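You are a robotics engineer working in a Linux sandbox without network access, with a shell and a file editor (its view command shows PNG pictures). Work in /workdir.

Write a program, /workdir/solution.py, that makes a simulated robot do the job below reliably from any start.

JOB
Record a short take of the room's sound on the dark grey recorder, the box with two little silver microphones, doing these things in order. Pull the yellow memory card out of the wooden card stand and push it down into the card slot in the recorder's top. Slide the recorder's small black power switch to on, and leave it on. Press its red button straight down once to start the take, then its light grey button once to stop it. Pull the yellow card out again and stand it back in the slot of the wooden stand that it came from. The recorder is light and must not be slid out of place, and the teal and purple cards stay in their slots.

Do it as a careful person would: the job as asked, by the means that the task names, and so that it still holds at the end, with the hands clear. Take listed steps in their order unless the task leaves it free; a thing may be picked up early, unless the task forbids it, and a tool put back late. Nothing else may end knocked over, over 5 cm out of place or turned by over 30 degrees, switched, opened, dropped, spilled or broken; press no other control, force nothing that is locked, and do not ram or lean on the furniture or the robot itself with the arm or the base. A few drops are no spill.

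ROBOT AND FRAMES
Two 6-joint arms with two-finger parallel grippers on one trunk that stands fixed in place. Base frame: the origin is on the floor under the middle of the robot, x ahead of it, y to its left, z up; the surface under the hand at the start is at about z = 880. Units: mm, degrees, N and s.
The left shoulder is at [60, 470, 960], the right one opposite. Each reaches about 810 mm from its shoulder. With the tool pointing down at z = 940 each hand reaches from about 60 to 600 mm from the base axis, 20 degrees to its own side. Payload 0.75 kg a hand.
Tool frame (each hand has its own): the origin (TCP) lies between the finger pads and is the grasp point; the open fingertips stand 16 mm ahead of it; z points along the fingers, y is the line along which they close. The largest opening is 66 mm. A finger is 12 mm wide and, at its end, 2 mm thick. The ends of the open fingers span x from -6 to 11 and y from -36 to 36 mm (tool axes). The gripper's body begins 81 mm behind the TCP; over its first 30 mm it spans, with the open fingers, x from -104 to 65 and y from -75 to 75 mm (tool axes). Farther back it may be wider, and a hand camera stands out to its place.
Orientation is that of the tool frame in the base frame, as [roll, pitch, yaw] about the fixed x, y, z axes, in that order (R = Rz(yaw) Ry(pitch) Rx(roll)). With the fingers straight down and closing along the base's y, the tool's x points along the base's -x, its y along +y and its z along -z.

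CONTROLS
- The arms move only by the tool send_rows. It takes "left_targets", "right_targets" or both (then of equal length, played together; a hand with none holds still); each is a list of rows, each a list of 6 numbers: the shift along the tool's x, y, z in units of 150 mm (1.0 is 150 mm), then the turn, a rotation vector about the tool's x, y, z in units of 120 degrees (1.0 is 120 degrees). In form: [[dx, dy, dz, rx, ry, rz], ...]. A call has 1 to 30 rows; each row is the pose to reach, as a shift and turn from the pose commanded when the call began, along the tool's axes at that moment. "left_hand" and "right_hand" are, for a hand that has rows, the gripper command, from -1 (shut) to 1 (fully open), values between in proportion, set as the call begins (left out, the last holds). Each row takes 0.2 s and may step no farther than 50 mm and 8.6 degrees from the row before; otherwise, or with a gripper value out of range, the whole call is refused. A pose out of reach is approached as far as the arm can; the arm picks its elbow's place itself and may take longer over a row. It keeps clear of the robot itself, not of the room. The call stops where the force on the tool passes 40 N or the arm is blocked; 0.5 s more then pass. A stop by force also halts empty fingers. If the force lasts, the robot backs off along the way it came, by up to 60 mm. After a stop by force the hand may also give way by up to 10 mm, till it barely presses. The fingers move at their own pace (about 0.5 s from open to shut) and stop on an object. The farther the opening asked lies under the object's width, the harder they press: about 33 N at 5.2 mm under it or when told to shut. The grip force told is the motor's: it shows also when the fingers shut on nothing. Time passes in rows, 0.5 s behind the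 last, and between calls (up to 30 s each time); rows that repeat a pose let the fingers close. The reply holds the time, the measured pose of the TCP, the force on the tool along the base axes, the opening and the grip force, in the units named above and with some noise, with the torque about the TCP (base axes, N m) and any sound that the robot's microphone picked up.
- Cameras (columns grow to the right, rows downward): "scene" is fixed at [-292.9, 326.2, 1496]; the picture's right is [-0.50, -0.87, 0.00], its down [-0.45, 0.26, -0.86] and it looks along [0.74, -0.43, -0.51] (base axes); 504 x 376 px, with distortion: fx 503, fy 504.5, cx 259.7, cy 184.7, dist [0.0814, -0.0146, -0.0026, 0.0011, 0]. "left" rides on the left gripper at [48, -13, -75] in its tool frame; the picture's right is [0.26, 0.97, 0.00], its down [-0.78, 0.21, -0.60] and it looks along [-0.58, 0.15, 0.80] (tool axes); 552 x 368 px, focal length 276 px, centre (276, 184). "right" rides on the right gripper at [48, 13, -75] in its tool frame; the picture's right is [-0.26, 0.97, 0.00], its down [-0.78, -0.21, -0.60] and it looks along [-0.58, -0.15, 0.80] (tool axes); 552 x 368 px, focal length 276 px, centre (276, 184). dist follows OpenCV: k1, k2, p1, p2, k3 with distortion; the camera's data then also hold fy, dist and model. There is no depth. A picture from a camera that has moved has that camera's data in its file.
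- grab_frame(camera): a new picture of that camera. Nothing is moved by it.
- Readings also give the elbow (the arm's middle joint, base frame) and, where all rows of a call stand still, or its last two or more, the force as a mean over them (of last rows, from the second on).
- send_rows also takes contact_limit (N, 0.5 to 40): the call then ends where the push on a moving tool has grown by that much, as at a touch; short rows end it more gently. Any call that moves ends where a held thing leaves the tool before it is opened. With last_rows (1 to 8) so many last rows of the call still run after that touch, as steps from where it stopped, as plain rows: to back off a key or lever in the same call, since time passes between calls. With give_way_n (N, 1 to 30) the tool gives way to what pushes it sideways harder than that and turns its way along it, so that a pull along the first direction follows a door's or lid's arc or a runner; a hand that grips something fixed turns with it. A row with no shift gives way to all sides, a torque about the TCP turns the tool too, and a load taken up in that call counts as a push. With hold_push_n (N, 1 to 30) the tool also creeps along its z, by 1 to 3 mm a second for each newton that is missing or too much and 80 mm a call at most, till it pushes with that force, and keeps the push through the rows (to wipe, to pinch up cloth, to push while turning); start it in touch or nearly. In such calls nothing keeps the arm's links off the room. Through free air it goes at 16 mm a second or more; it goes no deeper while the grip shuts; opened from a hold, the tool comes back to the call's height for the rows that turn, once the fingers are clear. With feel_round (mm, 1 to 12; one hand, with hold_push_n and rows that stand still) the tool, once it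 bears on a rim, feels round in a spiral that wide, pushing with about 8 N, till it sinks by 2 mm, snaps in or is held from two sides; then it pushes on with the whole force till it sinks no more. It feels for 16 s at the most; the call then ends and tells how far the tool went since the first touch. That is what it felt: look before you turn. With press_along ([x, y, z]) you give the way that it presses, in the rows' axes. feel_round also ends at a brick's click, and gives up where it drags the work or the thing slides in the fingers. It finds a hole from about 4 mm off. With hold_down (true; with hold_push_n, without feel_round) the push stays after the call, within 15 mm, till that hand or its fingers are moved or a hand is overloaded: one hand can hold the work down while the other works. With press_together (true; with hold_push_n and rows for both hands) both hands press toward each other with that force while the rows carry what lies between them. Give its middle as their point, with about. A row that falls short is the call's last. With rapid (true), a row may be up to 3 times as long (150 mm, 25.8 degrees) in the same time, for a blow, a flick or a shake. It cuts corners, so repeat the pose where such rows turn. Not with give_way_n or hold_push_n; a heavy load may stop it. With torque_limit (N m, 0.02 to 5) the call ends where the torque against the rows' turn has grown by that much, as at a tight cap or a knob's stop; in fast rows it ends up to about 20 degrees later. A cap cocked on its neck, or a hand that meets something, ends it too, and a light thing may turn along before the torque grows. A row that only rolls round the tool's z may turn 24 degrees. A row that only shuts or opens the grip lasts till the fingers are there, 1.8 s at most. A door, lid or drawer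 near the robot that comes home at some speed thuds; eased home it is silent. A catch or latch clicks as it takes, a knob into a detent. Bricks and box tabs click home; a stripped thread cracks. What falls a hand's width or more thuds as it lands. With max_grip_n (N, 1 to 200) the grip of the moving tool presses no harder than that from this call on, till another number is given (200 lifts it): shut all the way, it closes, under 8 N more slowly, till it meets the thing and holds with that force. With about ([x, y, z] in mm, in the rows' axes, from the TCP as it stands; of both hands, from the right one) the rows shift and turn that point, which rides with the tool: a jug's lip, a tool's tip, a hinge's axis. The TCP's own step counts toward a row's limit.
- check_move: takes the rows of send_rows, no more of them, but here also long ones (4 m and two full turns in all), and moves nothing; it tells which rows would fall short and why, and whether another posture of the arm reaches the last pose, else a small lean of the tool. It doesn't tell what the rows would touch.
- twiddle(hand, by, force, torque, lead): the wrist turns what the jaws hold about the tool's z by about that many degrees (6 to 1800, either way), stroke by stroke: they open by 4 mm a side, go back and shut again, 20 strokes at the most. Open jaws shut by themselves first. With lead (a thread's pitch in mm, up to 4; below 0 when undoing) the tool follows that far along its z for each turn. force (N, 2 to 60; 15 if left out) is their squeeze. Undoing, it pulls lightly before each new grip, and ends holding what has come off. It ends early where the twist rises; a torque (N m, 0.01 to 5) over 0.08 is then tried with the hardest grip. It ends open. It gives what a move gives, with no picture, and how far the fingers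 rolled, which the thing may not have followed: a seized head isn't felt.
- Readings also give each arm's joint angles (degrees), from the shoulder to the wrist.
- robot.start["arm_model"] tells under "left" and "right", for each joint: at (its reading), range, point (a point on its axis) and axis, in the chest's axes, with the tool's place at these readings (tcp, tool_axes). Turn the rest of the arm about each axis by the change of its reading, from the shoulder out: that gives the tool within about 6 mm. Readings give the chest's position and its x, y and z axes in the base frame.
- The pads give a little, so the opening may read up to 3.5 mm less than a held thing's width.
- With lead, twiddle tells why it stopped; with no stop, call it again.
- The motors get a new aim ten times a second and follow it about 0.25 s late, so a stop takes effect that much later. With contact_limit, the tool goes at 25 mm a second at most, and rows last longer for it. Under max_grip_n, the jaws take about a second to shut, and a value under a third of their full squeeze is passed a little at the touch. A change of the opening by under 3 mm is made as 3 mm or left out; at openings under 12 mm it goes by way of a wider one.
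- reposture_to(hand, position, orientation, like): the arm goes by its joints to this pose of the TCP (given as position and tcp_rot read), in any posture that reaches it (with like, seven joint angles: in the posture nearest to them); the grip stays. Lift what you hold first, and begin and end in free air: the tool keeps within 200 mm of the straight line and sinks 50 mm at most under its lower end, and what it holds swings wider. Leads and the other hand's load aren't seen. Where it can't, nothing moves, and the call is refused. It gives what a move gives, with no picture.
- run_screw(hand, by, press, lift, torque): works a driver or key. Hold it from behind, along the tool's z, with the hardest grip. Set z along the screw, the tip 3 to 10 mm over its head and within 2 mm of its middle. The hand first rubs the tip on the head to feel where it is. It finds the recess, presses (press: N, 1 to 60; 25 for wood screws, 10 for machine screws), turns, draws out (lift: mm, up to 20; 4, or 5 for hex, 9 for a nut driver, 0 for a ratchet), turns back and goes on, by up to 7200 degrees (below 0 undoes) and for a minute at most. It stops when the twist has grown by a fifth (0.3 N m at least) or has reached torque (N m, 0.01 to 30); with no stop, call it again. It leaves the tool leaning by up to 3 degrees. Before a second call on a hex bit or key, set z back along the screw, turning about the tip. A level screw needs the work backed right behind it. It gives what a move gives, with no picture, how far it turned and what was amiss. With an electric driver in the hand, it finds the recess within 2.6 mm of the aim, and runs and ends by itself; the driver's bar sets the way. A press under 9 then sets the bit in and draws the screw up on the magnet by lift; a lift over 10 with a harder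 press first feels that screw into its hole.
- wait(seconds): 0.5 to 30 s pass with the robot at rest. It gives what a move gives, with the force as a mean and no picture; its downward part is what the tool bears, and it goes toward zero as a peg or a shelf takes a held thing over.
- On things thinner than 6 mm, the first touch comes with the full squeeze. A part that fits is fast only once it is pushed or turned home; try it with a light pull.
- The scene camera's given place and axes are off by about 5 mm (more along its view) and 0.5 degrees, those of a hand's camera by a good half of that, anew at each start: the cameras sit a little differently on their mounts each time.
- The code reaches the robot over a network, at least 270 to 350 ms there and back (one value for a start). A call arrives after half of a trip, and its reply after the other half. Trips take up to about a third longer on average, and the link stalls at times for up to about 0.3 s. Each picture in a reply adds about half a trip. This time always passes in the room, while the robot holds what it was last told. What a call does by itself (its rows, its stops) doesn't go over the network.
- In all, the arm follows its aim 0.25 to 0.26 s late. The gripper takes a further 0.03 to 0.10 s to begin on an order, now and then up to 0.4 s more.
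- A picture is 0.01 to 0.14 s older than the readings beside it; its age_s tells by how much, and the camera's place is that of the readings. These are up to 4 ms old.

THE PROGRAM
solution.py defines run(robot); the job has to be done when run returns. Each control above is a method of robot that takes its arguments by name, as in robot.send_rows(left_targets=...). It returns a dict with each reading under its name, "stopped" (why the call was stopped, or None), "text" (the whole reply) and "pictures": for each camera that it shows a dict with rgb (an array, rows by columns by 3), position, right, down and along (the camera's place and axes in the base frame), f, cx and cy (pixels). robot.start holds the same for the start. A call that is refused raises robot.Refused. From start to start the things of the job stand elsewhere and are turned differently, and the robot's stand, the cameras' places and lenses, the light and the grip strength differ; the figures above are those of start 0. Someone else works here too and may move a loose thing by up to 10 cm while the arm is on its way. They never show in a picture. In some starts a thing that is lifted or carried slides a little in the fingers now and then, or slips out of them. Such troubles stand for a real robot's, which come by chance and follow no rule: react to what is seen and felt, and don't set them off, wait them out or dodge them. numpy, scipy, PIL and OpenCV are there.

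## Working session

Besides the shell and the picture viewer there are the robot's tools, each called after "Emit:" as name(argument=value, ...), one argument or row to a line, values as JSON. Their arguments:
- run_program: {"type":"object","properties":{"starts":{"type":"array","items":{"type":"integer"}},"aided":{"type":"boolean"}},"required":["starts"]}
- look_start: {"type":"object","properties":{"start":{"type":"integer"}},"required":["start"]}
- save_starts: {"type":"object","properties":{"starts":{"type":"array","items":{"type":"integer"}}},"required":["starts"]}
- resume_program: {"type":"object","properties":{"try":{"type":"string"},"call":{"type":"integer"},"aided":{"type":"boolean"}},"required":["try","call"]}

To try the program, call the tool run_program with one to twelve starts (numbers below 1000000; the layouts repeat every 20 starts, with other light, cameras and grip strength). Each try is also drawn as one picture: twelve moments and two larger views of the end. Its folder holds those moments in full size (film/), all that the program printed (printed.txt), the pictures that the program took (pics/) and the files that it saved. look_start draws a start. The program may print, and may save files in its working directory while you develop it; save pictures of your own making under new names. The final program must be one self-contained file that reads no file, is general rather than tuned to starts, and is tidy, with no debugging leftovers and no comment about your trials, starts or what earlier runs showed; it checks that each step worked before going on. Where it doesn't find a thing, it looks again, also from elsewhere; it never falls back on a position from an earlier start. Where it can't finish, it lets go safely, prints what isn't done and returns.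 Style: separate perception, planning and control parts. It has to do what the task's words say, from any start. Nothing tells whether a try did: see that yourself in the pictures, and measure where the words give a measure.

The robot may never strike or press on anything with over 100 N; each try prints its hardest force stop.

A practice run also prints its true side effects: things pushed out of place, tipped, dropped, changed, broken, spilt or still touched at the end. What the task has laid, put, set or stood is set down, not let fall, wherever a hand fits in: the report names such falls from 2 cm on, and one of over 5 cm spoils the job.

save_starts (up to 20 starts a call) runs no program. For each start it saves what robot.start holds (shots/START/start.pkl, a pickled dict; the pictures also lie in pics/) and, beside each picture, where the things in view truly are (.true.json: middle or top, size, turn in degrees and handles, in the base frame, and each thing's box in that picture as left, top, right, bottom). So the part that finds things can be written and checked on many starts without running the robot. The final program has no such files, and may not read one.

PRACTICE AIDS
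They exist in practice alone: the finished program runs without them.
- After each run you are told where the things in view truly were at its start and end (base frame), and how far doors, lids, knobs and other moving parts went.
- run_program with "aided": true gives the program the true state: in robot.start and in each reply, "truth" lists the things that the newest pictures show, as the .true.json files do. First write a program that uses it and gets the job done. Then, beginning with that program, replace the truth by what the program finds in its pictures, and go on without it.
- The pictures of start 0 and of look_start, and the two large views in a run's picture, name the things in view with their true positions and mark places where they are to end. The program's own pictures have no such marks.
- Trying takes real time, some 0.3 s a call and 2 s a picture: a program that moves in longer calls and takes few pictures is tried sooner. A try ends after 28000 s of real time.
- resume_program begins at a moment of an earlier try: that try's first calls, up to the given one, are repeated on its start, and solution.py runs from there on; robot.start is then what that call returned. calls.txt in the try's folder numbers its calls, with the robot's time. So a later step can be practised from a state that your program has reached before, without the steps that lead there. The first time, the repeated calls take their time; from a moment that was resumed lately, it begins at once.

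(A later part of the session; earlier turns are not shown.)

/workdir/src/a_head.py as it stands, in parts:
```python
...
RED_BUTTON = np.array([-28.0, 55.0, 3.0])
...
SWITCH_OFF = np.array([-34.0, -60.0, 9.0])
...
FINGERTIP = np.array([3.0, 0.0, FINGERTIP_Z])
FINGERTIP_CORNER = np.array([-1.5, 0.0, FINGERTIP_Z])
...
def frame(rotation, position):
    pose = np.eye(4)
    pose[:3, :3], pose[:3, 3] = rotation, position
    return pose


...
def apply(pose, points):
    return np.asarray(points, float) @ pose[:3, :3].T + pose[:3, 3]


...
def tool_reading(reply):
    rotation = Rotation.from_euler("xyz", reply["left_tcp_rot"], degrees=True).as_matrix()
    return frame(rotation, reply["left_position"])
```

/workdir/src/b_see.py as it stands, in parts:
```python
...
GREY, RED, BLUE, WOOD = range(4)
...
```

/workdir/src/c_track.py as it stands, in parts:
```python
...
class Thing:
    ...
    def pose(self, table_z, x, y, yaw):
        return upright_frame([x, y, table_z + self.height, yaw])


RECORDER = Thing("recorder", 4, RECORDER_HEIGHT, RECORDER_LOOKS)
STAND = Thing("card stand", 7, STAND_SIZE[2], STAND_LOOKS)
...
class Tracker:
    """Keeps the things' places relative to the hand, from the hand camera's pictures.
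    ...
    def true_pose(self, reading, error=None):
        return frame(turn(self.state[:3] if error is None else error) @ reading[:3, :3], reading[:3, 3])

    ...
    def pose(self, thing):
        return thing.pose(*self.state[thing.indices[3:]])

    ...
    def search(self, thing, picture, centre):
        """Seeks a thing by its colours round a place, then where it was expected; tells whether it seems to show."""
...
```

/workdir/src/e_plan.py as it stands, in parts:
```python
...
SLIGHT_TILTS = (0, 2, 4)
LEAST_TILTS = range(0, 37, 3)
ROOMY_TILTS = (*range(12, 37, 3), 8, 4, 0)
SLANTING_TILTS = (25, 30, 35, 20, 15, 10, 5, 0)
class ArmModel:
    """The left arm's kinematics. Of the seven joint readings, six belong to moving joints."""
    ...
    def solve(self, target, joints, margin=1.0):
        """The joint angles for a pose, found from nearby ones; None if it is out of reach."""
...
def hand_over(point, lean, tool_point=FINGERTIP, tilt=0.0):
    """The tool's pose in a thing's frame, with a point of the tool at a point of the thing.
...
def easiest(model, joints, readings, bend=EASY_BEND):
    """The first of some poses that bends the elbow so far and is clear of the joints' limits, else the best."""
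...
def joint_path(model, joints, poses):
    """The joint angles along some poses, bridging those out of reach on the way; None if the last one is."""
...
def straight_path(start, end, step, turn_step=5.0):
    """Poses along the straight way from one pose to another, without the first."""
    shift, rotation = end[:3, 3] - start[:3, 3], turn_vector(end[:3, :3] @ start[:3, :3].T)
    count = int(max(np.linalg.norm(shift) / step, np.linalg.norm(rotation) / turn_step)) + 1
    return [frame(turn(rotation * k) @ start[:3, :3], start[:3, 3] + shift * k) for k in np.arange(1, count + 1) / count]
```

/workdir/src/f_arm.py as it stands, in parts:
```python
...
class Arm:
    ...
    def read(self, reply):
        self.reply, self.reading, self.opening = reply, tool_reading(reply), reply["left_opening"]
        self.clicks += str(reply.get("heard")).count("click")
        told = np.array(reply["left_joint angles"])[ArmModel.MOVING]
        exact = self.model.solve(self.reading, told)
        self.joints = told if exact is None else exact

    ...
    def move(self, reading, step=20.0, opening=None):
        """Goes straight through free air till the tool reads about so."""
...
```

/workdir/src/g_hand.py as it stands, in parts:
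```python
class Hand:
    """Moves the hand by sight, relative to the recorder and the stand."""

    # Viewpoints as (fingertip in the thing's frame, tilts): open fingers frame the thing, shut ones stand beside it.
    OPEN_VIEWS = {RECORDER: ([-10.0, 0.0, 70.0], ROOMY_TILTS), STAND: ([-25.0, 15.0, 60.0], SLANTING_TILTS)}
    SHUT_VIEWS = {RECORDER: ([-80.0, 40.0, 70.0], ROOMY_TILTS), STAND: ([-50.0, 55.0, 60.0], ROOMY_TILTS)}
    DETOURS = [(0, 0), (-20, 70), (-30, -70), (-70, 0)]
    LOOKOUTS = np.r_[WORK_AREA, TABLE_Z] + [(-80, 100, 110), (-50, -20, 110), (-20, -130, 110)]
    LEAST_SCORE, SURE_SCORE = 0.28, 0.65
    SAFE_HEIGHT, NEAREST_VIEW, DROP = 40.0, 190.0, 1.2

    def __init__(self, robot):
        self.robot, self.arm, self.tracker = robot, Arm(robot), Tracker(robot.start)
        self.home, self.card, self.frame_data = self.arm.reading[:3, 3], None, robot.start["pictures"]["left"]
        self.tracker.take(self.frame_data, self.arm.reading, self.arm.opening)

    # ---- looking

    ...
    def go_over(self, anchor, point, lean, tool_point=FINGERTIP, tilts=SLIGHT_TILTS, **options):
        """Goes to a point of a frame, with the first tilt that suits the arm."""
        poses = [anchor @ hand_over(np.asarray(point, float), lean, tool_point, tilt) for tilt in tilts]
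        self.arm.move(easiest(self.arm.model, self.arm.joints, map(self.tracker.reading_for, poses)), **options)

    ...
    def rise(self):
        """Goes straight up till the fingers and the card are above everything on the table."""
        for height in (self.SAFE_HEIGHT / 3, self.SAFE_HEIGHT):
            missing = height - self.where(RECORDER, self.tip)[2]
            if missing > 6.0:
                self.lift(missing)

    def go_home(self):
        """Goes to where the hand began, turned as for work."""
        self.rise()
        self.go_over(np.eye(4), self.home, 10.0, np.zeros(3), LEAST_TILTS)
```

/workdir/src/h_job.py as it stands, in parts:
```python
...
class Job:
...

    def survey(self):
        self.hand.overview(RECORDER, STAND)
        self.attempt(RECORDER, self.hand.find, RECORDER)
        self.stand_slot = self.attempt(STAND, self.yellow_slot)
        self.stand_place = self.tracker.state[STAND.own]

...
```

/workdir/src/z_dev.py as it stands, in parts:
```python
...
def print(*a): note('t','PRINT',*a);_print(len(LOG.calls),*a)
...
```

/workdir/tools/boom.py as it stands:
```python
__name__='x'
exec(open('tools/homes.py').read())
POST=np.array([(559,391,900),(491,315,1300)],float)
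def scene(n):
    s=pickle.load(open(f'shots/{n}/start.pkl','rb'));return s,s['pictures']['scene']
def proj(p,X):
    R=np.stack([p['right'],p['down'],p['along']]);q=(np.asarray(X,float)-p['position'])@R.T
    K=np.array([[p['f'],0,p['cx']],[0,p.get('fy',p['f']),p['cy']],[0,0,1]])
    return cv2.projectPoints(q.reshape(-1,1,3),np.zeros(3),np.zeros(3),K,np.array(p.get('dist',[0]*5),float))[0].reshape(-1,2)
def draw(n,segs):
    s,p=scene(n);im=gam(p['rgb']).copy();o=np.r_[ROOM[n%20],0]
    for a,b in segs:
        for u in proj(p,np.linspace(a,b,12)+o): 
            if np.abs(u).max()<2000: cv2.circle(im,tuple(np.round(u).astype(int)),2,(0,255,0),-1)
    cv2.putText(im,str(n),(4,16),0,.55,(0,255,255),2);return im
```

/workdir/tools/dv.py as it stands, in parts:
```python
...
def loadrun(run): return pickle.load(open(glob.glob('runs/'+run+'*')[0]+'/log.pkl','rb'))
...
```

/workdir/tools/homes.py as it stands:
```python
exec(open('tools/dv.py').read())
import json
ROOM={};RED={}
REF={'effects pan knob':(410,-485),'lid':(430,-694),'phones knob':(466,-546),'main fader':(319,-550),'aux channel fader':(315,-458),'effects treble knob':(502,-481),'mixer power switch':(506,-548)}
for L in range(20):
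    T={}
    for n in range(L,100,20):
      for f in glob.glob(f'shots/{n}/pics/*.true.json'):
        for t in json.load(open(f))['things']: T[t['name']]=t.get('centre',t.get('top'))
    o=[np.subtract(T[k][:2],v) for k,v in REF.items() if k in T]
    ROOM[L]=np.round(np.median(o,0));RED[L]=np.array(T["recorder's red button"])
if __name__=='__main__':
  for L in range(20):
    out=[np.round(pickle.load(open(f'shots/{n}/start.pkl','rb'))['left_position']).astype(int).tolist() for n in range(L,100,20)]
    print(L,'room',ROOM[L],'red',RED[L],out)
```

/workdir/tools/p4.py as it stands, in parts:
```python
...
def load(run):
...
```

```bash
cd /workdir && cat > tools/clear.py <<'E'
exec(open('tools/boom.py').read())
FOOT,TOP,ELB=np.array([(582,416,976),(507,326,1507),(299,-30,1213)],float)
def obst(L):
    o=np.r_[ROOM[L],0]
    return {'post':(np.linspace(FOOT-[0,0,90]*np.array([0,0,1]),FOOT,8).tolist()+np.linspace(FOOT,TOP,60).tolist()+o,10),'boom':(np.linspace(TOP,ELB,60)+o,20)}
def boxd(P,lo,hi): return np.linalg.norm(np.maximum(np.maximum(lo-P,P-hi),0),axis=1)
def segd(P,a,b):
    t=np.clip((P-a)@(b-a)/((b-a)@(b-a)),0,1);return np.linalg.norm(P-a-t[:,None]*(b-a),axis=1)
def clear(T,L):
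    out={}
    for k,(P,r) in obst(L).items():
        Q=apply(np.linalg.inv(T),P)
        d=np.minimum.reduce([boxd(Q,np.array([-104,-75,-115]),np.array([65,75,-81])),boxd(Q,np.array([-20,-55,-81]),np.array([20,55,16])),segd(Q,np.array([0,0,-115.]),np.array([0,0,-225.]))-45])
        out[k]=d.min()-r
    return out
def along(Ts,L):
    C=[clear(T,L) for T in Ts];return {k:round(min(c[k] for c in C)) for k in C[0]}
E
python - <<'E'
exec(open('tools/clear.py').read())
import re
for f in sorted(glob.glob('runs/*/log.pkl')):
    run=f.split('/')[1]
    if int(run[:3])<20 or int(run[:3]) in(33,34,42,43,44,45): continue
    try: s,c,n=pickle.load(open(f,'rb'))
    except Exception as e: continue
    L=int(re.search(r'start(\d+)',run).group(1))%20
    if len(c)<100 or len(c)>600: continue
    prev=tool_reading(s);best={'post':(999,0),'boom':(999,0)}
    for i,(nm,k,r,*_) in enumerate(c,1):
        if nm!='send_rows': continue
        T=tool_reading(r)
        for k,v in along(straight_path(prev,T,15.),L).items():
            if v<best[k][0]: best[k]=(v,i)
        prev=T
    print(run,L,len(c),best)
T=frame(Rotation.from_euler('xyz',[-176.3,-15,-85.3],degrees=True).as_matrix(),[443.6,334.7,1063.8]);print(clear(T,13))
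E
```

```text
024_start100 0 239 {'post': (44, 41), 'boom': (56, 3)}
024_start101 1 244 {'post': (40, 57), 'boom': (92, 3)}
024_start103 3 213 {'post': (8, 42), 'boom': (92, 3)}
024_start105 5 215 {'post': (160, 43), 'boom': (112, 10)}
024_start112 12 220 {'post': (64, 52), 'boom': (93, 3)}
024_start113 13 214 {'post': (-3, 107), 'boom': (71, 3)}
025_start116 16 271 {'post': (45, 49), 'boom': (73, 15)}
025_start118 18 256 {'post': (-10, 4), 'boom': (83, 3)}
028_start102 2 131 {'post': (66, 3), 'boom': (59, 114)}
028_start45 5 114 {'post': (105, 3), 'boom': (71, 94)}
028_start76 16 304 {'post': (47, 68), 'boom': (74, 17)}
029_start102 2 290 {'post': (66, 3), 'boom': (108, 61)}
029_start107 7 377 {'post': (-22, 215), 'boom': (69, 265)}
029_start45 5 306 {'post': (105, 3), 'boom': (68, 252)}
031_start1004 4 209 {'post': (43, 43), 'boom': (107, 40)}
031_start1011 11 297 {'post': (-15, 88), 'boom': (43, 3)}
031_start1018 18 214 {'post': (-10, 113), 'boom': (36, 3)}
032_start1011 11 208 {'post': (-12, 8), 'boom': (43, 3)}
038_start1007 7 255 {'post': (-2, 52), 'boom': (106, 21)}
038_start2016 16 240 {'post': (46, 62), 'boom': (90, 59)}
041_start3002 2 286 {'post': (28, 3), 'boom': (106, 79)}
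{'post': np.float64(-10.0), 'boom': np.float64(183.13339683292503)}
```

```bash
cd /workdir && python - <<'E'
exec(open('tools/clear.py').read())
import re
def parts(T,L):
    P,r=obst(L)['post'];Q=apply(np.linalg.inv(T),P)
    D=np.array([boxd(Q,np.array([-104,-75,-115]),np.array([65,75,-81])),boxd(Q,np.array([-20,-55,-81]),np.array([20,55,16])),segd(Q,np.array([0,0,-115.]),np.array([0,0,-225.]))-45])-r
    i,j=np.unravel_index(D.argmin(),D.shape);return D.min(1).round(),Q[j].round()
for run in ('029_start107','031_start1011','031_start1018','025_start118','024_start113','032_start1011','038_start1007'):
    s,c,n=loadrun(run);L=int(re.search(r'start(\d+)',run).group(1))%20;print(run,np.round(s['left_position']))
    K=Tracker(s);looks=[x for x in n if x[1]=='look'];last=None
    for i,(nm,k,r,*_) in enumerate(c,1):
        if nm!='send_rows' or len(k['left_targets'])<3: continue
        T=tool_reading(r);d,q=parts(T,L)
        if d.min()<8:
            print('  ',i,T[:3,3].round(),'z',T[:3,2].round(2),d,q,'F',r['left_wrist_force'],r['left_moment'])
E
```

```text
029_start107 [ 293.  200. 1137.]
   58 [580. 168. 984.] z [ 0.02 -0.53 -0.84] [ 32. 117.  -3.] [ -33.  -25. -255.] F [-9.8, 3.4, 0.4] [0.19, 0.16, -0.11]
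   215 [554. 207. 974.] z [-0.08 -0.52 -0.85] [  2.  87. -22.] [  -6.  -29. -239.] F [-24.9, 7.8, -5.8] [0.03, -0.33, 0.15]
031_start1011 [ 290.  204. 1146.]
   8 [ 509.  193. 1004.] z [ 0.17 -0.46 -0.87] [  2.  90. -13.] [ -23.  -31. -242.] F [-17.9, 7.3, -5.6] [0.0, -0.34, 0.12]
   88 [ 439.  232. 1011.] z [ 0.16 -0.46 -0.87] [ 7. 57. 39.] [-89. -92. -83.] F [15.6, -7.0, 2.7] [0.01, 0.37, -0.09]
   171 [506. 204. 990.] z [ 0.15 -0.24 -0.96] [ 5. 95. 18.] [-117.  -31. -123.] F [20.4, -11.3, 4.3] [0.09, 0.36, 0.0]
   173 [490. 239. 968.] z [ 0.16 -0.24 -0.96] [-10.  63.   6.] [-99. -50. -82.] F [19.8, -8.9, 2.0] [0.25, 0.31, -0.07]
   174 [490. 240. 952.] z [ 0.16 -0.24 -0.96] [-10.  64.   7.] [-97. -52. -89.] F [3.4, -0.9, 7.4] [0.08, 0.39, -0.11]
   181 [492. 238. 937.] z [ 0.15 -0.24 -0.96] [-10.  68.   9.] [-102.  -53.  -87.] F [-0.2, 1.2, 11.1] [0.23, 0.38, -0.05]
   183 [505. 206. 988.] z [ 0.17 -0.24 -0.95] [ 2. 92. 18.] [-116.  -36. -116.] F [-18.4, 9.0, -5.2] [-0.2, -0.25, 0.05]
   201 [504. 207. 989.] z [ 0.17 -0.24 -0.95] [ 1. 91. 17.] [-112.  -37. -123.] F [-18.6, 8.5, -5.3] [-0.1, -0.34, 0.09]
031_start1018 [ 276.  222. 1153.]
   113 [476. 286. 969.] z [ 0.23 -0.22 -0.95] [-10.  68.  35.] [-103.  -64.  -82.] F [16.6, -6.7, 0.2] [0.19, 0.3, -0.05]
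   114 [478. 285. 953.] z [ 0.23 -0.22 -0.95] [-10.  71.  36.] [-103.  -65.  -89.] F [0.8, -0.5, 6.8] [0.04, 0.39, -0.04]
   124 [477. 286. 937.] z [ 0.22 -0.22 -0.95] [-10.  73.  37.] [-102.  -68.  -96.] F [-3.1, 1.3, 15.2] [0.23, 0.42, -0.06]
025_start118 [ 362.  323. 1094.]
   4 [510. 253. 996.] z [ 0.25 -0.38 -0.89] [-9. 80.  6.] [-105.  -48. -116.] F [-15.0, 4.7, -2.1] [0.23, 0.27, -0.13]
   126 [426. 304. 996.] z [ 0.17 -0.27 -0.95] [-1. 69. 56.] [-101.  -83.  -77.] F [15.8, -3.4, 2.5] [0.17, 0.34, -0.07]
   128 [ 426.  294. 1002.] z [ 0.1  -0.47 -0.88] [-9. 64. 42.] [-105.  -75.  -82.] F [-13.7, 2.8, -5.1] [0.09, -0.32, 0.13]
   130 [ 493.  241. 1002.] z [ 0.22 -0.42 -0.88] [ 5. 94. 15.] [-116.  -44. -125.] F [-13.4, 5.9, -1.5] [0.02, 0.37, -0.13]
   134 [477. 286. 968.] z [ 0.24 -0.22 -0.95] [-10.  69.  35.] [-104.  -63.  -82.] F [16.9, -7.0, 0.7] [0.2, 0.3, -0.05]
   135 [476. 285. 954.] z [ 0.22 -0.22 -0.95] [-10.  72.  37.] [-101.  -67.  -97.] F [1.6, 1.0, 7.2] [0.24, 0.38, -0.07]
   145 [478. 286. 937.] z [ 0.22 -0.21 -0.95] [-10.  75.  37.] [-101.  -67. -104.] F [-14.2, 5.3, 11.3] [-0.01, -0.14, 0.0]
   151 [ 478.  250. 1004.] z [ 0.32 -0.37 -0.88] [ 7. 76. 47.] [-106.  -92.  -89.] F [16.4, -6.9, 1.3] [0.17, 0.3, -0.14]
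024_start113 [ 338.  247. 1093.]
   4 [460. 190. 996.] z [ 0.17 -0.41 -0.89] [ 7. 97. 36.] [-117.  -73. -126.] F [-12.7, 6.6, -2.0] [0.27, 0.34, -0.13]
   107 [453. 233. 967.] z [ 0.24 -0.19 -0.95] [-2. 81. 60.] [-108.  -82.  -93.] F [14.9, -9.9, 1.1] [0.25, 0.34, -0.03]
   108 [450. 234. 949.] z [ 0.24 -0.18 -0.95] [ 5. 86. 68.] [-108.  -89.  -98.] F [1.3, 0.4, 7.2] [0.18, 0.41, -0.03]
   118 [451. 234. 935.] z [ 0.24 -0.18 -0.95] [ 6. 88. 69.] [-109.  -91. -103.] F [-10.7, 7.4, 10.4] [-0.22, -0.12, 0.05]
032_start1011 [ 290.  204. 1146.]
   8 [ 507.  194. 1004.] z [ 0.17 -0.45 -0.87] [  1.  89. -12.] [ -23.  -33. -242.] F [-17.9, 7.6, -6.1] [0.04, -0.28, 0.04]
   10 [493. 238. 972.] z [ 0.17 -0.25 -0.95] [-10.  63.   3.] [-96. -46. -88.] F [18.7, -8.8, 0.3] [-0.19, -0.18, 0.01]
   11 [489. 240. 954.] z [ 0.17 -0.24 -0.95] [-10.  63.  10.] [-97. -53. -87.] F [5.1, -1.8, 7.4] [0.16, 0.36, -0.07]
038_start1007 [ 369.  290. 1093.]
   15 [ 555.  190. 1001.] z [ 0.19 -0.43 -0.88] [ 5. 96. 40.] [-118.  -77. -122.] F [-19.8, 7.9, -6.4] [-0.01, -0.26, 0.1]
   52 [576. 167. 990.] z [ 0.01 -0.53 -0.85] [ 32. 117.  -2.] [ -31.  -27. -257.] F [-28.3, 9.4, -6.7] [-0.06, -0.3, 0.21]
```

```bash
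cd /workdir && python - <<'E'
exec(open('tools/clear.py').read())
for run,cs in (('029_start107',(56,58,213,215,217)),('031_start1011',(8,171,173,174,183,201)),('025_start118',(4,128,134,135)),('038_start1007',(15,52)),('024_start105',(4,6,8))):
    s,c,n=loadrun(run)
    for x in n:
        if x[0] in cs and x[1]=='t' and x[2]=='move': print(run,x[0],x[3:],c[x[0]-1][2]['left_wrist_force'],c[x[0]-1][2]['left_moment'])
E
ls runs/031_start1011/film runs/039_start3011/film runs/039_start3018/film | head -50
```

```text
029_start107 56 ([0.6, -0.3, -0.8], [0.0, -0.9, 0.5, 0.2, -0.7, -0.2], 51.0) [-18.2, 13.1, -3.5] [0.11, -0.08, -0.04]
029_start107 58 ([2.3, -0.8, -1.5], [0.2, -1.6, 1.5, -0.4, -0.8, -0.1], 41.6) [-9.8, 3.4, 0.4] [0.19, 0.16, -0.11]
029_start107 213 ([-0.8, -0.1, -0.8], [0.1, -0.4, -0.6, -0.4, 0.4, -0.2], 60.3) [-21.2, 10.3, -5.8] [-0.17, -0.14, 0.07]
029_start107 215 ([0.7, 0.3, -0.6], [0.1, -0.7, -0.3, -0.4, 0.2, 0.3], 53.0) [-24.9, 7.8, -5.8] [0.03, -0.33, 0.15]
029_start107 217 ([-0.9, -1.3, -0.9], [0.1, -0.9, -0.0, -0.6, -0.3, 0.2], 77.7) [19.7, -6.7, 2.3] [-0.04, 0.3, -0.04]
031_start1011 8 ([0.5, -0.6, -0.3], [0.1, -0.6, -0.2, -0.5, -0.2, 0.5], 78.7) [-17.9, 7.3, -5.6] [0.0, -0.34, 0.12]
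031_start1011 171 ([0.0, -0.4, -1.8], [0.2, -0.8, 0.0, -0.7, -0.2, 0.3], 73.3) [20.4, -11.3, 4.3] [0.09, 0.36, 0.0]
031_start1011 173 ([0.6, -0.5, 1.3], [0.1, -0.7, 0.2, -0.6, -0.2, 0.4], 86.4) [19.8, -8.9, 2.0] [0.25, 0.31, -0.07]
031_start1011 174 ([-0.1, 1.0, 0.7], [0.3, -0.7, 0.3, -0.7, -0.5, 0.5], 88.2) [3.4, -0.9, 7.4] [0.08, 0.39, -0.11]
031_start1011 183 ([-1.7, 2.1, -2.8], [0.4, 0.0, -0.7, -0.7, 0.5, 0.4], 75.7) [-18.4, 9.0, -5.2] [-0.2, -0.25, 0.05]
031_start1011 201 ([-2.1, 2.3, -1.1], [0.1, 0.0, -0.8, -0.4, 0.7, -0.1], 76.0) [-18.6, 8.5, -5.3] [-0.1, -0.34, 0.09]
025_start118 4 ([-0.4, 0.9, -4.6], [0.0, -0.6, 0.0, 0.2, -0.3, -0.2], 87.8) [-15.0, 4.7, -2.1] [0.23, 0.27, -0.13]
025_start118 128 ([0.1, 0.5, -1.7], [-0.0, -0.4, -0.1, 0.3, -0.1, -0.1], 104.2) [-13.7, 2.8, -5.1] [0.09, -0.32, 0.13]
025_start118 134 ([0.3, 1.0, 0.7], [0.0, -0.3, -0.1, 0.1, 0.0, -0.1], 97.5) [16.9, -7.0, 0.7] [0.2, 0.3, -0.05]
025_start118 135 ([-0.6, 0.2, 1.2], [0.0, -0.3, 0.2, -0.1, -0.6, -0.2], 98.7) [1.6, 1.0, 7.2] [0.24, 0.38, -0.07]
038_start1007 15 ([0.7, -1.1, 0.5], [0.0, -0.5, -0.5, -0.0, 0.2, 0.2], 64.5) [-19.8, 7.9, -6.4] [-0.01, -0.26, 0.1]
038_start1007 52 ([-0.9, -0.7, 4.6], [-0.1, -1.2, 0.9, 0.2, -0.8, -0.3], 41.6) [-28.3, 9.4, -6.7] [-0.06, -0.3, 0.21]
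024_start105 4 ([-0.5, 0.4, -3.2], [0.1, -0.3, -0.0, -0.2, -0.8, -0.1], 109.7) [-0.3, -1.2, 5.9] [0.23, 0.25, -0.12]
024_start105 6 ([1.7, -1.0, 1.1], [0.2, -0.3, 0.1, -0.4, -0.3, 0.6], 110.0) [12.6, -6.7, 1.6] [0.21, 0.37, -0.16]
024_start105 8 ([-3.5, 2.3, -1.7], [-0.2, 0.0, -0.5, 0.4, -0.6, -0.4], 103.5) [-5.9, 12.3, 0.2] [0.35, 0.34, 0.02]
runs/031_start1011/film:
00_0s.png
01_13s.png
02_35s.png
03_57s.png
04_82s.png
05_104s.png
06_125s.png
07_156s.png
08_196s.png
09_243s.png
10_303s.png
11_367s.png

runs/039_start3011/film:
00_0s.png
01_12s.png
02_33s.png
03_54s.png
04_80s.png
05_102s.png
06_138s.png
07_172s.png
08_215s.png
09_267s.png
10_349s.png
11_414s.png

runs/039_start3018/film:
00_0s.png
01_15s.png
02_33s.png
03_55s.png
04_79s.png
05_95s.png
06_121s.png
07_144s.png
08_181s.png
09_224s.png
10_264s.png
11_319s.png
```

```bash
cd /workdir
python - <<'E'
p='src/g_hand.py' if 'class Hand' in open('src/g_hand.py').read() else None
s=open(p).read()
s=s.replace("""    OPEN_VIEWS = {RECORDER: ([-10.0, 0.0, 70.0], ROOMY_TILTS),""","""    OPEN_VIEWS = {RECORDER: ([-18.0, 0.0, 70.0], ROOMY_TILTS[2:]),""")
s=s.replace("""    LEAST_SCORE, SURE_SCORE = 0.28, 0.65
""","""    HOME = np.array([300.0, 230.0, 1070.0])
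    LEAST_SCORE, SURE_SCORE = 0.28, 0.65
""")
s=s.replace("""        self.home, self.card, self.frame_data = self.arm.reading[:3, 3], None, robot.start["pictures"]["left"]""","""        self.card, self.frame_data = None, robot.start["pictures"]["left"]""")
s=s.replace('''    def go_home(self):
        """Goes to where the hand began, turned as for work."""
        self.rise()
        self.go_over(np.eye(4), self.home, 10.0, np.zeros(3), LEAST_TILTS)
''','''    def draw_back(self):
        """Goes straight back, so that the hand can turn and cross over in front of the microphone boom's post."""
        reading = self.arm.reading.copy()
        if reading[0, 3] > self.HOME[0]:
            reading[0, 3] = self.HOME[0]
            self.arm.move(reading)

    def go_home(self):
        """Goes to a place high above the table's front, from where the ways to the things are free."""
        self.rise()
        self.go_over(np.eye(4), self.HOME, 10.0, np.zeros(3), LEAST_TILTS)
''')
open(p,'w').write(s)
p='src/h_job.py';s=open(p).read()
s=s.replace("""    def survey(self):
        self.hand.overview""","""    def survey(self):
        self.hand.draw_back()
        self.hand.overview""")
open(p,'w').write(s)
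E
grep -n "\.home" src/*.py
cat > tools/transit.py <<'E'
exec(open('tools/clear.py').read())
def clear(T,L):
    out={}
    for k,(P,r) in obst(L).items():
        Q=apply(np.linalg.inv(T),P)
        d=np.minimum.reduce([boxd(Q,np.array([-104,-75,-115]),np.array([65,75,-81])),boxd(Q,np.array([-20,-55,-81]),np.array([20,55,16])),segd(Q,np.array([0,0,-115.]),np.array([0,0,-200.]))-45])
        out[k]=d.min()-r
    return out
W=collections.defaultdict(list)
for n in range(100):
    s=pickle.load(open(f'shots/{n}/start.pkl','rb'));L=n%20;M=ArmModel(s);j=np.array(s['left_joint angles'])[M.MOVING];T=tool_reading(s)
    if n==93: T[:3,3]=(427,404,1093);j=M.solve(T,j)
    rec=frame(np.eye(3),np.r_[RED[L][:2]-RED_BUTTON[:2],918]);st=frame(np.eye(3),rec[:3,3]+(-20,-180,-20))
    def go(name,T2):
        global T,j
        P=straight_path(T,T2,15.);J=joint_path(M,j,P);assert J is not None,(n,name)
        a=along(P,L);W[name].append((a['post'],a['boom'],n,round(J[:,1].min())));T=T2;j=J[-1]
    def over(name,A,pt,lean,tp=FINGERTIP,tilts=SLIGHT_TILTS): go(name,easiest(M,j,[A@hand_over(np.asarray(pt,float),lean,tp,t) for t in tilts]))
    W['start'].append((*along([T],L).values(),n,0))
    if T[0,3]>300: B=T.copy();B[0,3]=300;go('back',B)
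    W['at back'].append((*along([T],L).values(),n,0))
    home=lambda nm:over(nm,np.eye(4),Hand.HOME,10.,np.zeros(3),LEAST_TILTS)
    home('home');T0,j0=T,j
    over('recview old',rec,[-10,0,70],25.,tilts=ROOMY_TILTS);T,j=T0,j0
    over('recview',rec,Hand.OPEN_VIEWS[RECORDER][0],25.,tilts=Hand.OPEN_VIEWS[RECORDER][1])
    over('standview',st,Hand.OPEN_VIEWS[STAND][0],25.,tilts=SLANTING_TILTS);home('home2')
    for i,l in enumerate(Hand.LOOKOUTS): over(f'look{i}',np.eye(4),l,35.,tilts=SLANTING_TILTS)
    over('recview2',rec,Hand.OPEN_VIEWS[RECORDER][0],25.,tilts=Hand.OPEN_VIEWS[RECORDER][1]);home('home3')
for k,v in W.items(): print(k,'post',[(a[0],a[2]) for a in sorted(v)[:4]],'boom',min((a[1],a[2]) for a in v),'shoulder',min(a[3] for a in v))
E
python tools/transit.py
```

```text
start post [(-10, 55), (-10, 93), (-2, 19), (7, 35)] boom (42, 75) shoulder 0
back post [(-10, 93), (1, 55), (11, 19), (20, 35)] boom (56, 11) shoulder -22
at back post [(69, 59), (74, 82), (74, 90), (74, 62)] boom (42, 75) shoulder 0
home post [(49, 59), (53, 90), (54, 62), (56, 50)] boom (42, 75) shoulder -23
recview old post [(-3, 11), (-3, 31), (-3, 51), (-3, 71)] boom (96, 15) shoulder -16
recview post [(-1, 11), (-1, 31), (-1, 51), (-1, 71)] boom (97, 15) shoulder -20
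standview post [(20, 13), (20, 33), (20, 53), (20, 73)] boom (112, 5) shoulder -19
home2 post [(90, 11), (90, 31), (90, 51), (90, 71)] boom (89, 15) shoulder -8
look0 post [(122, 2), (122, 3), (122, 10), (122, 11)] boom (113, 15) shoulder -25
look1 post [(118, 2), (118, 3), (118, 10), (118, 11)] boom (145, 0) shoulder -23
look2 post [(125, 2), (125, 3), (125, 10), (125, 11)] boom (97, 0) shoulder -4
recview2 post [(6, 17), (6, 37), (6, 57), (6, 77)] boom (103, 14) shoulder -20
home3 post [(-1, 11), (-1, 31), (-1, 51), (-1, 71)] boom (93, 15) shoulder -19
```

```bash
cd /workdir && sed -i 's/RECORDER: (\[-18.0, 0.0, 70.0\], ROOMY_TILTS\[2:\])/RECORDER: ([-18.0, -12.0, 70.0], ROOMY_TILTS[2:])/' src/g_hand.py && python tools/transit.py | grep -i "view\|home3"; cat src/c_track.py
```

```text
recview old post [(-3, 11), (-3, 31), (-3, 51), (-3, 71)] boom (96, 15) shoulder -16
recview post [(8, 11), (8, 31), (8, 51), (8, 71)] boom (96, 15) shoulder -18
standview post [(32, 13), (32, 33), (32, 53), (32, 73)] boom (112, 5) shoulder -17
recview2 post [(18, 17), (18, 37), (18, 57), (18, 77)] boom (103, 14) shoulder -18
home3 post [(8, 11), (8, 31), (8, 51), (8, 71)] boom (93, 15) shoulder -17
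# ---------------------------------------------------------------------------- perception: tracking

class Thing:
    """A tracked thing: its height, its colours, and where its x, y and yaw lie in the tracker's state."""

    def __init__(self, name, first, height, looks):
        self.name, self.height, self.looks = name, height, looks
        self.own = np.arange(first, first + 3)
        self.indices = np.r_[0:4, self.own]

    def pose(self, table_z, x, y, yaw):
        return upright_frame([x, y, table_z + self.height, yaw])


RECORDER = Thing("recorder", 4, RECORDER_HEIGHT, RECORDER_LOOKS)
STAND = Thing("card stand", 7, STAND_SIZE[2], STAND_LOOKS)


def agreement(fit, edges):
    """The share of the edge points in view that fit; those that tell x and those that tell y count alike."""
    across = np.abs(edges.outward[:, 0]) > 0.5
    shares = [(fit.fitting[part].sum() + 1) / (fit.seen[part].sum() + 1) for part in (across, ~across)]
    return np.mean(shares) * (fit.fitting.sum() >= 40)


class Tracker:
    """Keeps the things' places relative to the hand, from the hand camera's pictures.

    The TCP's position is taken as read. Its true orientation is the read one, turned by a small
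    rotation. One Kalman filter estimates that rotation, the table's height and the things' places.
    """

    NEARBY = np.array(list(itertools.product([0], [0], [0], (-4, 0, 4), range(-16, 17), range(-16, 17), range(-6, 7, 2))), float)

    def __init__(self, start):
        self.last_reading = tool_reading(start)
        self.given_mount = np.linalg.inv(self.last_reading) @ Picture(start["pictures"]["left"]).pose
        self.mount, self.mount_quality, self.backdrop = self.given_mount, 0.0, None
        self.state = np.r_[np.zeros(3), TABLE_Z, WORK_AREA, 0.0, WORK_AREA, 0.0]
        self.covariance = np.diag(np.r_[4.0, 4.0, 4.0, 8.0, np.full(6, 50.0)] ** 2)
        self.empty_slot, self.fixed = {RECORDER: RECORDER_SLOT, STAND: None}, set()

    def true_pose(self, reading, error=None):
        return frame(turn(self.state[:3] if error is None else error) @ reading[:3, :3], reading[:3, 3])

    def reading_for(self, pose):
        return self.true_pose(pose, -self.state[:3])

    def pose(self, thing):
        return thing.pose(*self.state[thing.indices[3:]])

    def view(self, thing, picture):
        """The camera's pose in a thing's frame."""
        return np.linalg.inv(self.pose(thing)) @ self.camera_pose(picture)

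    def calibrate(self, data):
        """Finds the camera's true place on the hand from the outline of the open fingers."""
        self.backdrop = data["rgb"] if self.backdrop is None else np.maximum(self.backdrop, data["rgb"])
        picture, edges = Picture({**data, "rgb": self.backdrop}), finger_edges(FULL_OPENING)

        def mount_of(x):
            return frame(turn(x[3:]) @ self.given_mount[:3, :3], self.given_mount[:3, 3] + x[:3])

        spread = np.diag([20, 20, 20, 0.4, 0.4, 0.4]) ** 2
        starts = itertools.product((-5, 0, 5), (-2, 2), (-6, 0, 6), [0], [0], [0])
        fits = [fit_edges(picture, edges, mount_of, np.zeros(6), spread, (12, 6, 3, 2), s, least=6.0) for s in starts]
        best = max(fits, key=lambda fit: fit.fitting.sum())
        if best.fitting.sum() / best.seen.sum() > self.mount_quality:
            self.mount, self.mount_quality = mount_of(best.state), best.fitting.sum() / best.seen.sum()

    def take(self, data, reading, opening):
        """Prepares a new hand picture, and lets the estimates age with the way travelled."""
        if opening > FULL_OPENING - 0.5 and self.mount_quality < 0.92:
            self.calibrate(data)
        picture = Picture(data)
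        picture.reading = reading
        for body in finger_bodies(opening):
            picture.hide(self.mount, body)
        step = np.linalg.inv(self.last_reading) @ reading
        way = np.linalg.norm(step[:3, 3]) + 3 * np.linalg.norm(turn_vector(step[:3, :3]))
        self.covariance += np.diag(np.r_[[0.1 + 0.003 * way] * 3, 0.0, [0.3 + 0.015 * way, 0.3 + 0.015 * way, 0.2] * 2] ** 2)
        for together in ([3], [4, 7], [5, 8]):
            self.covariance[np.ix_(together, together)] += (0.4 + 0.012 * way) ** 2
        self.last_reading = reading
        return picture

    def doubt(self, thing, shift=2.0, yaw=1.0):
        """Allows for a thing having been nudged."""
        self.covariance[thing.own, thing.own] += np.square([shift, shift, yaw])

    def place(self, thing, place):
        """Starts afresh from a rough place (x, y, yaw)."""
        self.state[thing.own] = place
        self.covariance[thing.own, :] = self.covariance[:, thing.own] = 0.0
        self.doubt(thing, 20.0, 10.0)
        self.fixed.discard(thing)

    def camera_pose(self, picture):
        return self.true_pose(picture.reading) @ self.mount

    def spot(self, thing, cameras, centre, radius):
        return spot(cameras, thing.looks, np.array([*centre[:2], self.pose(thing)[2, 3]]), radius)

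    def search(self, thing, picture, centre):
        """Seeks a thing by its colours round a place, then where it was expected; tells whether it seems to show."""
        expected = self.state[thing.own]
        score, coloured = self.spot(thing, [[(picture, self.camera_pose(picture))]], centre, 130.0)
        for place in (coloured, expected):
            self.place(thing, place)
            if self.refine(thing, picture):
                return True
        self.place(thing, coloured if score > 0.35 else expected)
        return score > 0.35

    def refine(self, thing, picture, widely=True):
        """Fits a thing at its expected place, or else near it; tells whether it was there."""
        def camera_pose_of(x):
            return np.linalg.inv(thing.pose(*x[3:])) @ self.true_pose(picture.reading, x[:3]) @ self.mount

        def fit_from(start):
            return fit_edges(picture, edges, camera_pose_of, prior, self.covariance[block], (8, 5, 3, 2), start)

        eye, empty_slot = self.view(thing, picture)[:3, 3], self.empty_slot[thing]
        edges = recorder_edges(empty_slot) if thing is RECORDER else stand_edges(eye, empty_slot)
        prior, block = self.state[thing.indices], np.ix_(thing.indices, thing.indices)
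        fit = fit_from(prior)
        if widely and agreement(fit, edges) < 0.88:
            self.doubt(thing, 4.0, 2.0)
            starts = [prior, *likely_starts(picture, edges, camera_pose_of, prior, self.NEARBY)]
            fit = max(map(fit_from, starts), key=lambda candidate: agreement(candidate, edges))
        if agreement(fit, edges) < 0.75:
            return False
        self.state += self.covariance[:, thing.indices] @ np.linalg.solve(self.covariance[block], fit.state - prior)
        weight = np.linalg.inv(self.covariance)
        weight[block] += fit.information
        self.covariance = np.linalg.inv(weight)
        if min(fit.information[4, 4], fit.information[5, 5]) > 3.0:
            self.fixed.add(thing)
        return True
```

```bash
cd /workdir && python - <<'E'
exec(open('tools/dv.py').read())
import re
for f in sorted(glob.glob('runs/*/log.pkl')):
    run=f.split('/')[1]
    if int(run[:3])<24 or int(run[:3]) in(33,34,42,43,44,45): continue
    s,c,n=pickle.load(open(f,'rb'))
    if 'truth' not in s: continue
    I=[i for i,x in enumerate(c) if x[1].get('max_grip_n')==8]
    if not I: continue
    print(run)
    def tr(i):
        T={t['name']:t for t in c[i][2].get('truth',[])};w=T.get('recorder power switch');return None if w is None else (w['now'],round(w['centre'][0]-w['now'],1))
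    p0=apply(tool_reading(c[I[0]-1][2]),FINGERTIP)
    for i in range(I[0]-1,I[4]+3):
        r=c[i][2]
        print('   ',c[i][0][:4],r.get('left_opening'),r.get('left_gripper_force'),(apply(tool_reading(r),FINGERTIP)-p0).round(1) if 'left_position' in r else '',tr(i))
E
```

```text
025_start116
    send 46.0 0.0 [0. 0. 0.] (0.0, 470.0)
    send 31.6 0.1 [-0.9 -1.  -0.5] (2.1, 469.9)
    send 20.7 0.1 [-0.8 -0.9 -0.7] (7.6, 469.4)
    send 12.1 0.2 [-0.9 -0.8 -0.7] (11.9, 470.1)
    send 10.5 6.9 [-0.9 -0.9 -0.8] (11.1, 470.9)
    send 19.5 0.1 [-0.6 -0.7 -0.8] (11.1, 470.9)
    send 19.5 0.0 [-1.1 -0.6 27.8] (11.1, 470.9)
    grab None None  (11.1, 470.9)
025_start118
    send 45.8 0.1 [0. 0. 0.] (0.0, 474.0)
    send 31.1 0.2 [-1.1  0.4  0.6] (2.1, 473.9)
    send 19.9 0.2 [-0.7  0.7  0.6] (7.9, 474.1)
    send 14.3 0.0 [-0.5  0.8  0.4] (10.9, 474.1)
    send 10.5 7.4 [-0.7  0.5  0.3] (11.7, 475.3)
    send 20.6 0.0 [-0.6  0.8  0.2] (11.7, 475.3)
    send 20.6 0.1 [-0.8  0.1 31.5] (11.7, 475.3)
    grab None None  (11.7, 475.3)
028_start76
    send 45.9 0.0 [0. 0. 0.] (0.0, 470.0)
    send 30.9 0.0 [-1.1 -0.4  0. ] (2.7, 470.3)
    send 19.0 0.2 [-1.3 -0.9 -0.3] (8.3, 469.7)
    send 13.3 0.0 [-1.3 -1.3 -0.7] (11.4, 469.6)
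    send 10.2 14.0 [-1.2 -1.4 -1.1] (12.0, 470.0)
    send 20.1 0.1 [-2.3 -0.  -1. ] (12.0, 470.0)
    send 20.1 0.0 [-2.1 -1.4 28.2] (12.0, 470.0)
    grab None None  (12.0, 470.0)
029_start102
    send 45.5 0.1 [0. 0. 0.] (0.0, 262.0)
    send 29.7 0.1 [-1.2  0.8 -0.7] (3.7, 262.3)
    send 20.0 0.2 [-1.2  0.7 -0.8] (8.5, 262.5)
    send 13.1 0.5 [-1.2  0.6 -0.9] (12.0, 262.0)
    send 10.3 10.3 [-1.2  0.4 -0.9] (12.0, 263.0)
    send 20.5 0.0 [-1.2  0.6 -1. ] (12.0, 263.0)
    send 20.5 0.1 [-2.2  1.8 34.1] (12.0, 263.0)
    grab None None  (12.0, 263.0)
029_start107
    send 46.0 0.0 [0. 0. 0.] (0.0, 529.0)
    send 29.0 0.0 [0.4 0.3 3.7] (2.2, 528.8)
    send 20.2 0.3 [0.5 0.2 4.1] (6.7, 529.3)
    send 14.2 0.4 [ 0.4 -0.4  4.4] (9.6, 529.4)
    send 6.8 0.0 [ 0.5 -0.5  4.7] (10.7, 529.3)
    send 19.8 0.0 [ 0.5 -0.5  4.9] (10.7, 529.3)
    send 19.8 0.2 [-0.1 -0.6 40.6] (10.7, 529.3)
    grab None None  (10.7, 529.3)
029_start45
    send 45.5 0.0 [0. 0. 0.] (0.0, 345.0)
    send 30.7 0.0 [-1.9  0.1  0.4] (3.0, 345.0)
    send 21.8 0.1 [-1.6 -0.   0.4] (7.4, 344.6)
    send 13.3 0.0 [-1.4 -1.   0.5] (12.0, 345.0)
    send 10.1 13.5 [-1.6 -1.1  0.5] (11.8, 346.2)
    send 20.3 0.1 [-1.8 -1.5  0.6] (11.8, 346.2)
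    send 20.3 0.0 [-0.8 -0.2 35.8] (11.8, 346.2)
    grab None None  (11.8, 346.2)
031_start1004
    send 45.9 0.0 [0. 0. 0.] (0.0, 462.0)
    send 31.4 0.1 [ 0.7 -0.1 -1.3] (5.1, 461.9)
    send 20.1 0.1 [-0.1  0.4 -1.7] (9.8, 462.2)
    send 14.2 0.1 [-0.9  0.8 -1.9] (12.0, 463.0)
    send 10.6 11.5 [-0.8  0.8 -1.8] (11.8, 464.2)
    send 20.5 0.0 [-0.6  0.7 -1.7] (11.9, 464.1)
    send 20.5 0.1 [-0.2  1.2 29.7] (11.9, 464.1)
    grab None None  (11.9, 464.1)
031_start1011
    send 46.0 0.0 [0. 0. 0.] (0.0, 486.0)
    send 30.8 0.1 [-0.5 -0.1 -1.6] (2.7, 485.3)
    send 18.6 0.1 [-0.8 -0.2 -1.9] (8.6, 485.4)
    send 12.9 0.0 [-0.8 -0.2 -2.1] (11.5, 485.5)
    send 10.3 14.8 [-0.9 -0.3 -2.1] (11.4, 486.6)
    send 20.1 0.0 [-0.9 -0.2 -2.2] (11.5, 486.5)
    send 20.1 0.2 [-1.  -1.2 28.4] (11.5, 486.5)
    grab None None  (11.5, 486.5)
031_start1018
    send 45.5 0.0 [0. 0. 0.] (0.0, 474.0)
    send 29.7 0.0 [-0.8  0.3  1.1] (3.4, 473.6)
    send 21.8 0.2 [-0.5  0.1  1.1] (7.6, 474.4)
    send 14.2 0.5 [-0.  -0.3  1.1] (12.0, 474.0)
    send 10.6 6.9 [ 0.  -0.3  1. ] (11.9, 476.1)
    send 19.5 0.0 [ 0.  -0.2  0.9] (11.9, 475.1)
    send 19.5 0.1 [-0.  -0.1 30.8] (11.9, 475.1)
    grab None None  (11.9, 475.1)
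038_start1007
    send 46.1 0.1 [0. 0. 0.] (0.0, 528.0)
    send 31.4 0.1 [-1.  -0.6  1. ] (1.9, 527.1)
    send 19.6 0.4 [-0.8 -0.4  0.6] (8.0, 528.0)
    send 14.6 0.1 [-0.9 -1.1 -0.3] (10.8, 527.2)
    send 10.5 10.1 [-1.  -1.1 -0.6] (11.3, 528.7)
    send 20.4 0.1 [-0.8 -1.  -0.7] (11.3, 528.7)
    send 20.4 0.1 [-1.5 -2.8 28.2] (11.3, 528.7)
    grab None None  (11.3, 528.7)
038_start2016
    send 45.7 0.1 [0. 0. 0.] (0.0, 470.0)
    send 29.5 0.1 [-0.8 -1.  -0.4] (4.2, 469.8)
    send 21.6 0.1 [-0.7 -0.9 -0.7] (8.3, 469.7)
    send 13.7 0.2 [-0.8 -0.9 -0.9] (12.0, 470.0)
    send 10.4 8.9 [-0.7 -0.8 -1.1] (12.0, 471.0)
    send 20.5 0.0 [-1.1 -1.3 -1.1] (12.0, 471.0)
    send 20.5 0.1 [-2.  -0.9 28.7] (12.0, 471.0)
    grab None None  (12.0, 471.0)
041_start3002
    send 45.6 0.1 [0. 0. 0.] (0.0, 262.0)
    send 29.6 0.1 [-0.1  0.1 -0.3] (4.3, 261.7)
    send 20.0 0.4 [-0.4  0.2 -0.5] (9.1, 261.9)
    send 13.2 0.2 [-0.5  0.2 -0.7] (12.0, 262.0)
    send 10.4 9.8 [-0.5  0.2 -0.8] (12.0, 264.0)
    send 20.4 0.1 [-0.4  0.2 -0.8] (12.0, 264.0)
    send 20.4 0.0 [-0.5  0.4 33.2] (12.0, 264.0)
    grab None None  (12.0, 264.0)
```

```bash
cd /workdir && python - <<'E'
exec(open('tools/dv.py').read())
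for f in sorted(glob.glob('runs/*/log.pkl')):
    run=f.split('/')[1]
    if int(run[:3])<24 or int(run[:3]) in(33,34,42,43,44,45): continue
    s,c,n=pickle.load(open(f,'rb'))
    if 'truth' not in s: continue
    I=[i for i,x in enumerate(c) if x[1].get('max_grip_n')==8]
    if not I: continue
    lk=[x for x in n if x[1]=='look' and x[0]<=I[0]][-1];K=Tracker(s);K.state=lk[2]
    out=[]
    for i in I[:3]:
        r=c[i][2];T={t['name']:t for t in r['truth']};w=T['recorder power switch']['now']
        P=np.linalg.inv(K.pose(RECORDER))@K.true_pose(tool_reading(r))
        front=min((apply(P,FINGERTIP_CORNER+[0,sg*r['left_opening']/2,0]) for sg in(1,-1)),key=lambda p:p[0]);mid=apply(P,FINGERTIP_CORNER)
        out.append((w,round(SWITCH_OFF[0]+w-front[0],1),round(SWITCH_OFF[0]+w-(mid[0]-r['left_opening']/2),1)))
    print(run,[tuple(map(float,o)) for o in out],'z',front[2].round(1),'tilt',np.degrees(np.arcsin(P[0,2])).round(),'mid-on',(mid[0]-SWITCH_OFF[0]-12).round(1))
E
grep -n "def switch_travel" -A22 src/d_read.py
```

```text
025_start116 [(2.1, 5.8, 5.8), (7.6, 5.7, 5.7), (11.9, 5.8, 5.8)] z 4.0 tilt -0.0 mid-on 0.2
025_start118 [(2.1, 5.2, 5.2), (7.9, 5.1, 5.1), (10.9, 5.1, 5.1)] z 4.9 tilt -1.0 mid-on 1.0
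028_start76 [(2.7, 6.1, 6.1), (8.3, 6.0, 6.0), (11.4, 6.2, 6.2)] z 2.6 tilt -1.0 mid-on -0.1
029_start102 [(3.7, 5.7, 5.7), (8.5, 5.6, 5.6), (12.0, 5.7, 5.7)] z 3.1 tilt -0.0 mid-on 0.9
029_start107 [(2.2, 5.7, 5.7), (6.7, 5.7, 5.7), (9.6, 5.7, 5.7)] z 8.8 tilt 0.0 mid-on -1.0
029_start45 [(3.0, 6.5, 6.5), (7.4, 6.2, 6.2), (12.0, 6.4, 6.4)] z 4.0 tilt -0.0 mid-on 0.3
031_start1004 [(5.1, 6.9, 6.9), (9.8, 6.7, 6.7), (12.0, 6.8, 6.8)] z 1.9 tilt -1.0 mid-on 0.3
031_start1011 [(2.7, 5.7, 5.7), (8.6, 5.7, 5.7), (11.5, 5.7, 5.7)] z 2.0 tilt -0.0 mid-on 0.2
031_start1018 [(3.4, 5.7, 5.7), (7.6, 5.6, 5.7), (12.0, 5.8, 5.8)] z 4.2 tilt -0.0 mid-on 1.3
038_start1007 [(1.9, 5.9, 5.9), (8.0, 5.9, 5.9), (10.8, 6.3, 6.3)] z 2.9 tilt -0.0 mid-on -0.2
038_start2016 [(4.2, 6.3, 6.3), (8.3, 6.3, 6.3), (12.0, 6.2, 6.2)] z 3.1 tilt -1.0 mid-on 0.7
041_start3002 [(4.3, 5.3, 5.3), (9.1, 5.6, 5.6), (12.0, 5.2, 5.2)] z 3.9 tilt -0.0 mid-on 1.4
15:def switch_travel(picture, view):
16-    """How far the white stripe on the power switch stands from off; None if it doesn't show."""
17-    cell, margin = 0.2, 4.0
18-    pixels = picture.project(view, grid(SWITCH_OFF + [SWITCH_TRAVEL / 2, 0, 0], 0, 1, (SWITCH_TRAVEL + 2 * margin, 6.0), cell))
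19-    profile = np.median(picture.sample(GREY, pixels), axis=1)
20-    ridge = gaussian_filter1d(profile, 3.0) - gaussian_filter1d(profile, 12.0)
21-    peak = ridge.argmax()
22-    return peak * cell - margin if picture.shows(pixels[peak]).all() and ridge[peak] > 15.0 else None
23-
24-
25-def display_image(picture, view):
26-    """The display's brightness, seen squarely; NaN where it is hidden."""
27-    pixels = picture.project(view, grid(DISPLAY, 0, 1, np.subtract(DISPLAY_SIZE, 6.0), 0.5))
28-    return np.where(picture.shows(pixels), cv2.GaussianBlur(picture.sample(RED, pixels), (0, 0), 1.5), np.nan)
29-
30-
31-def display_is_lit(picture, view):
32-    return colour_share(picture, view, "amber", grid(DISPLAY, 0, 1, np.subtract(DISPLAY_SIZE, 6.0), 2.0)) > 0.15
33-
34-
35-def likeness(first, second):
36-    """The correlation of two display images."""
37-    shown = np.isfinite(first + second)
```

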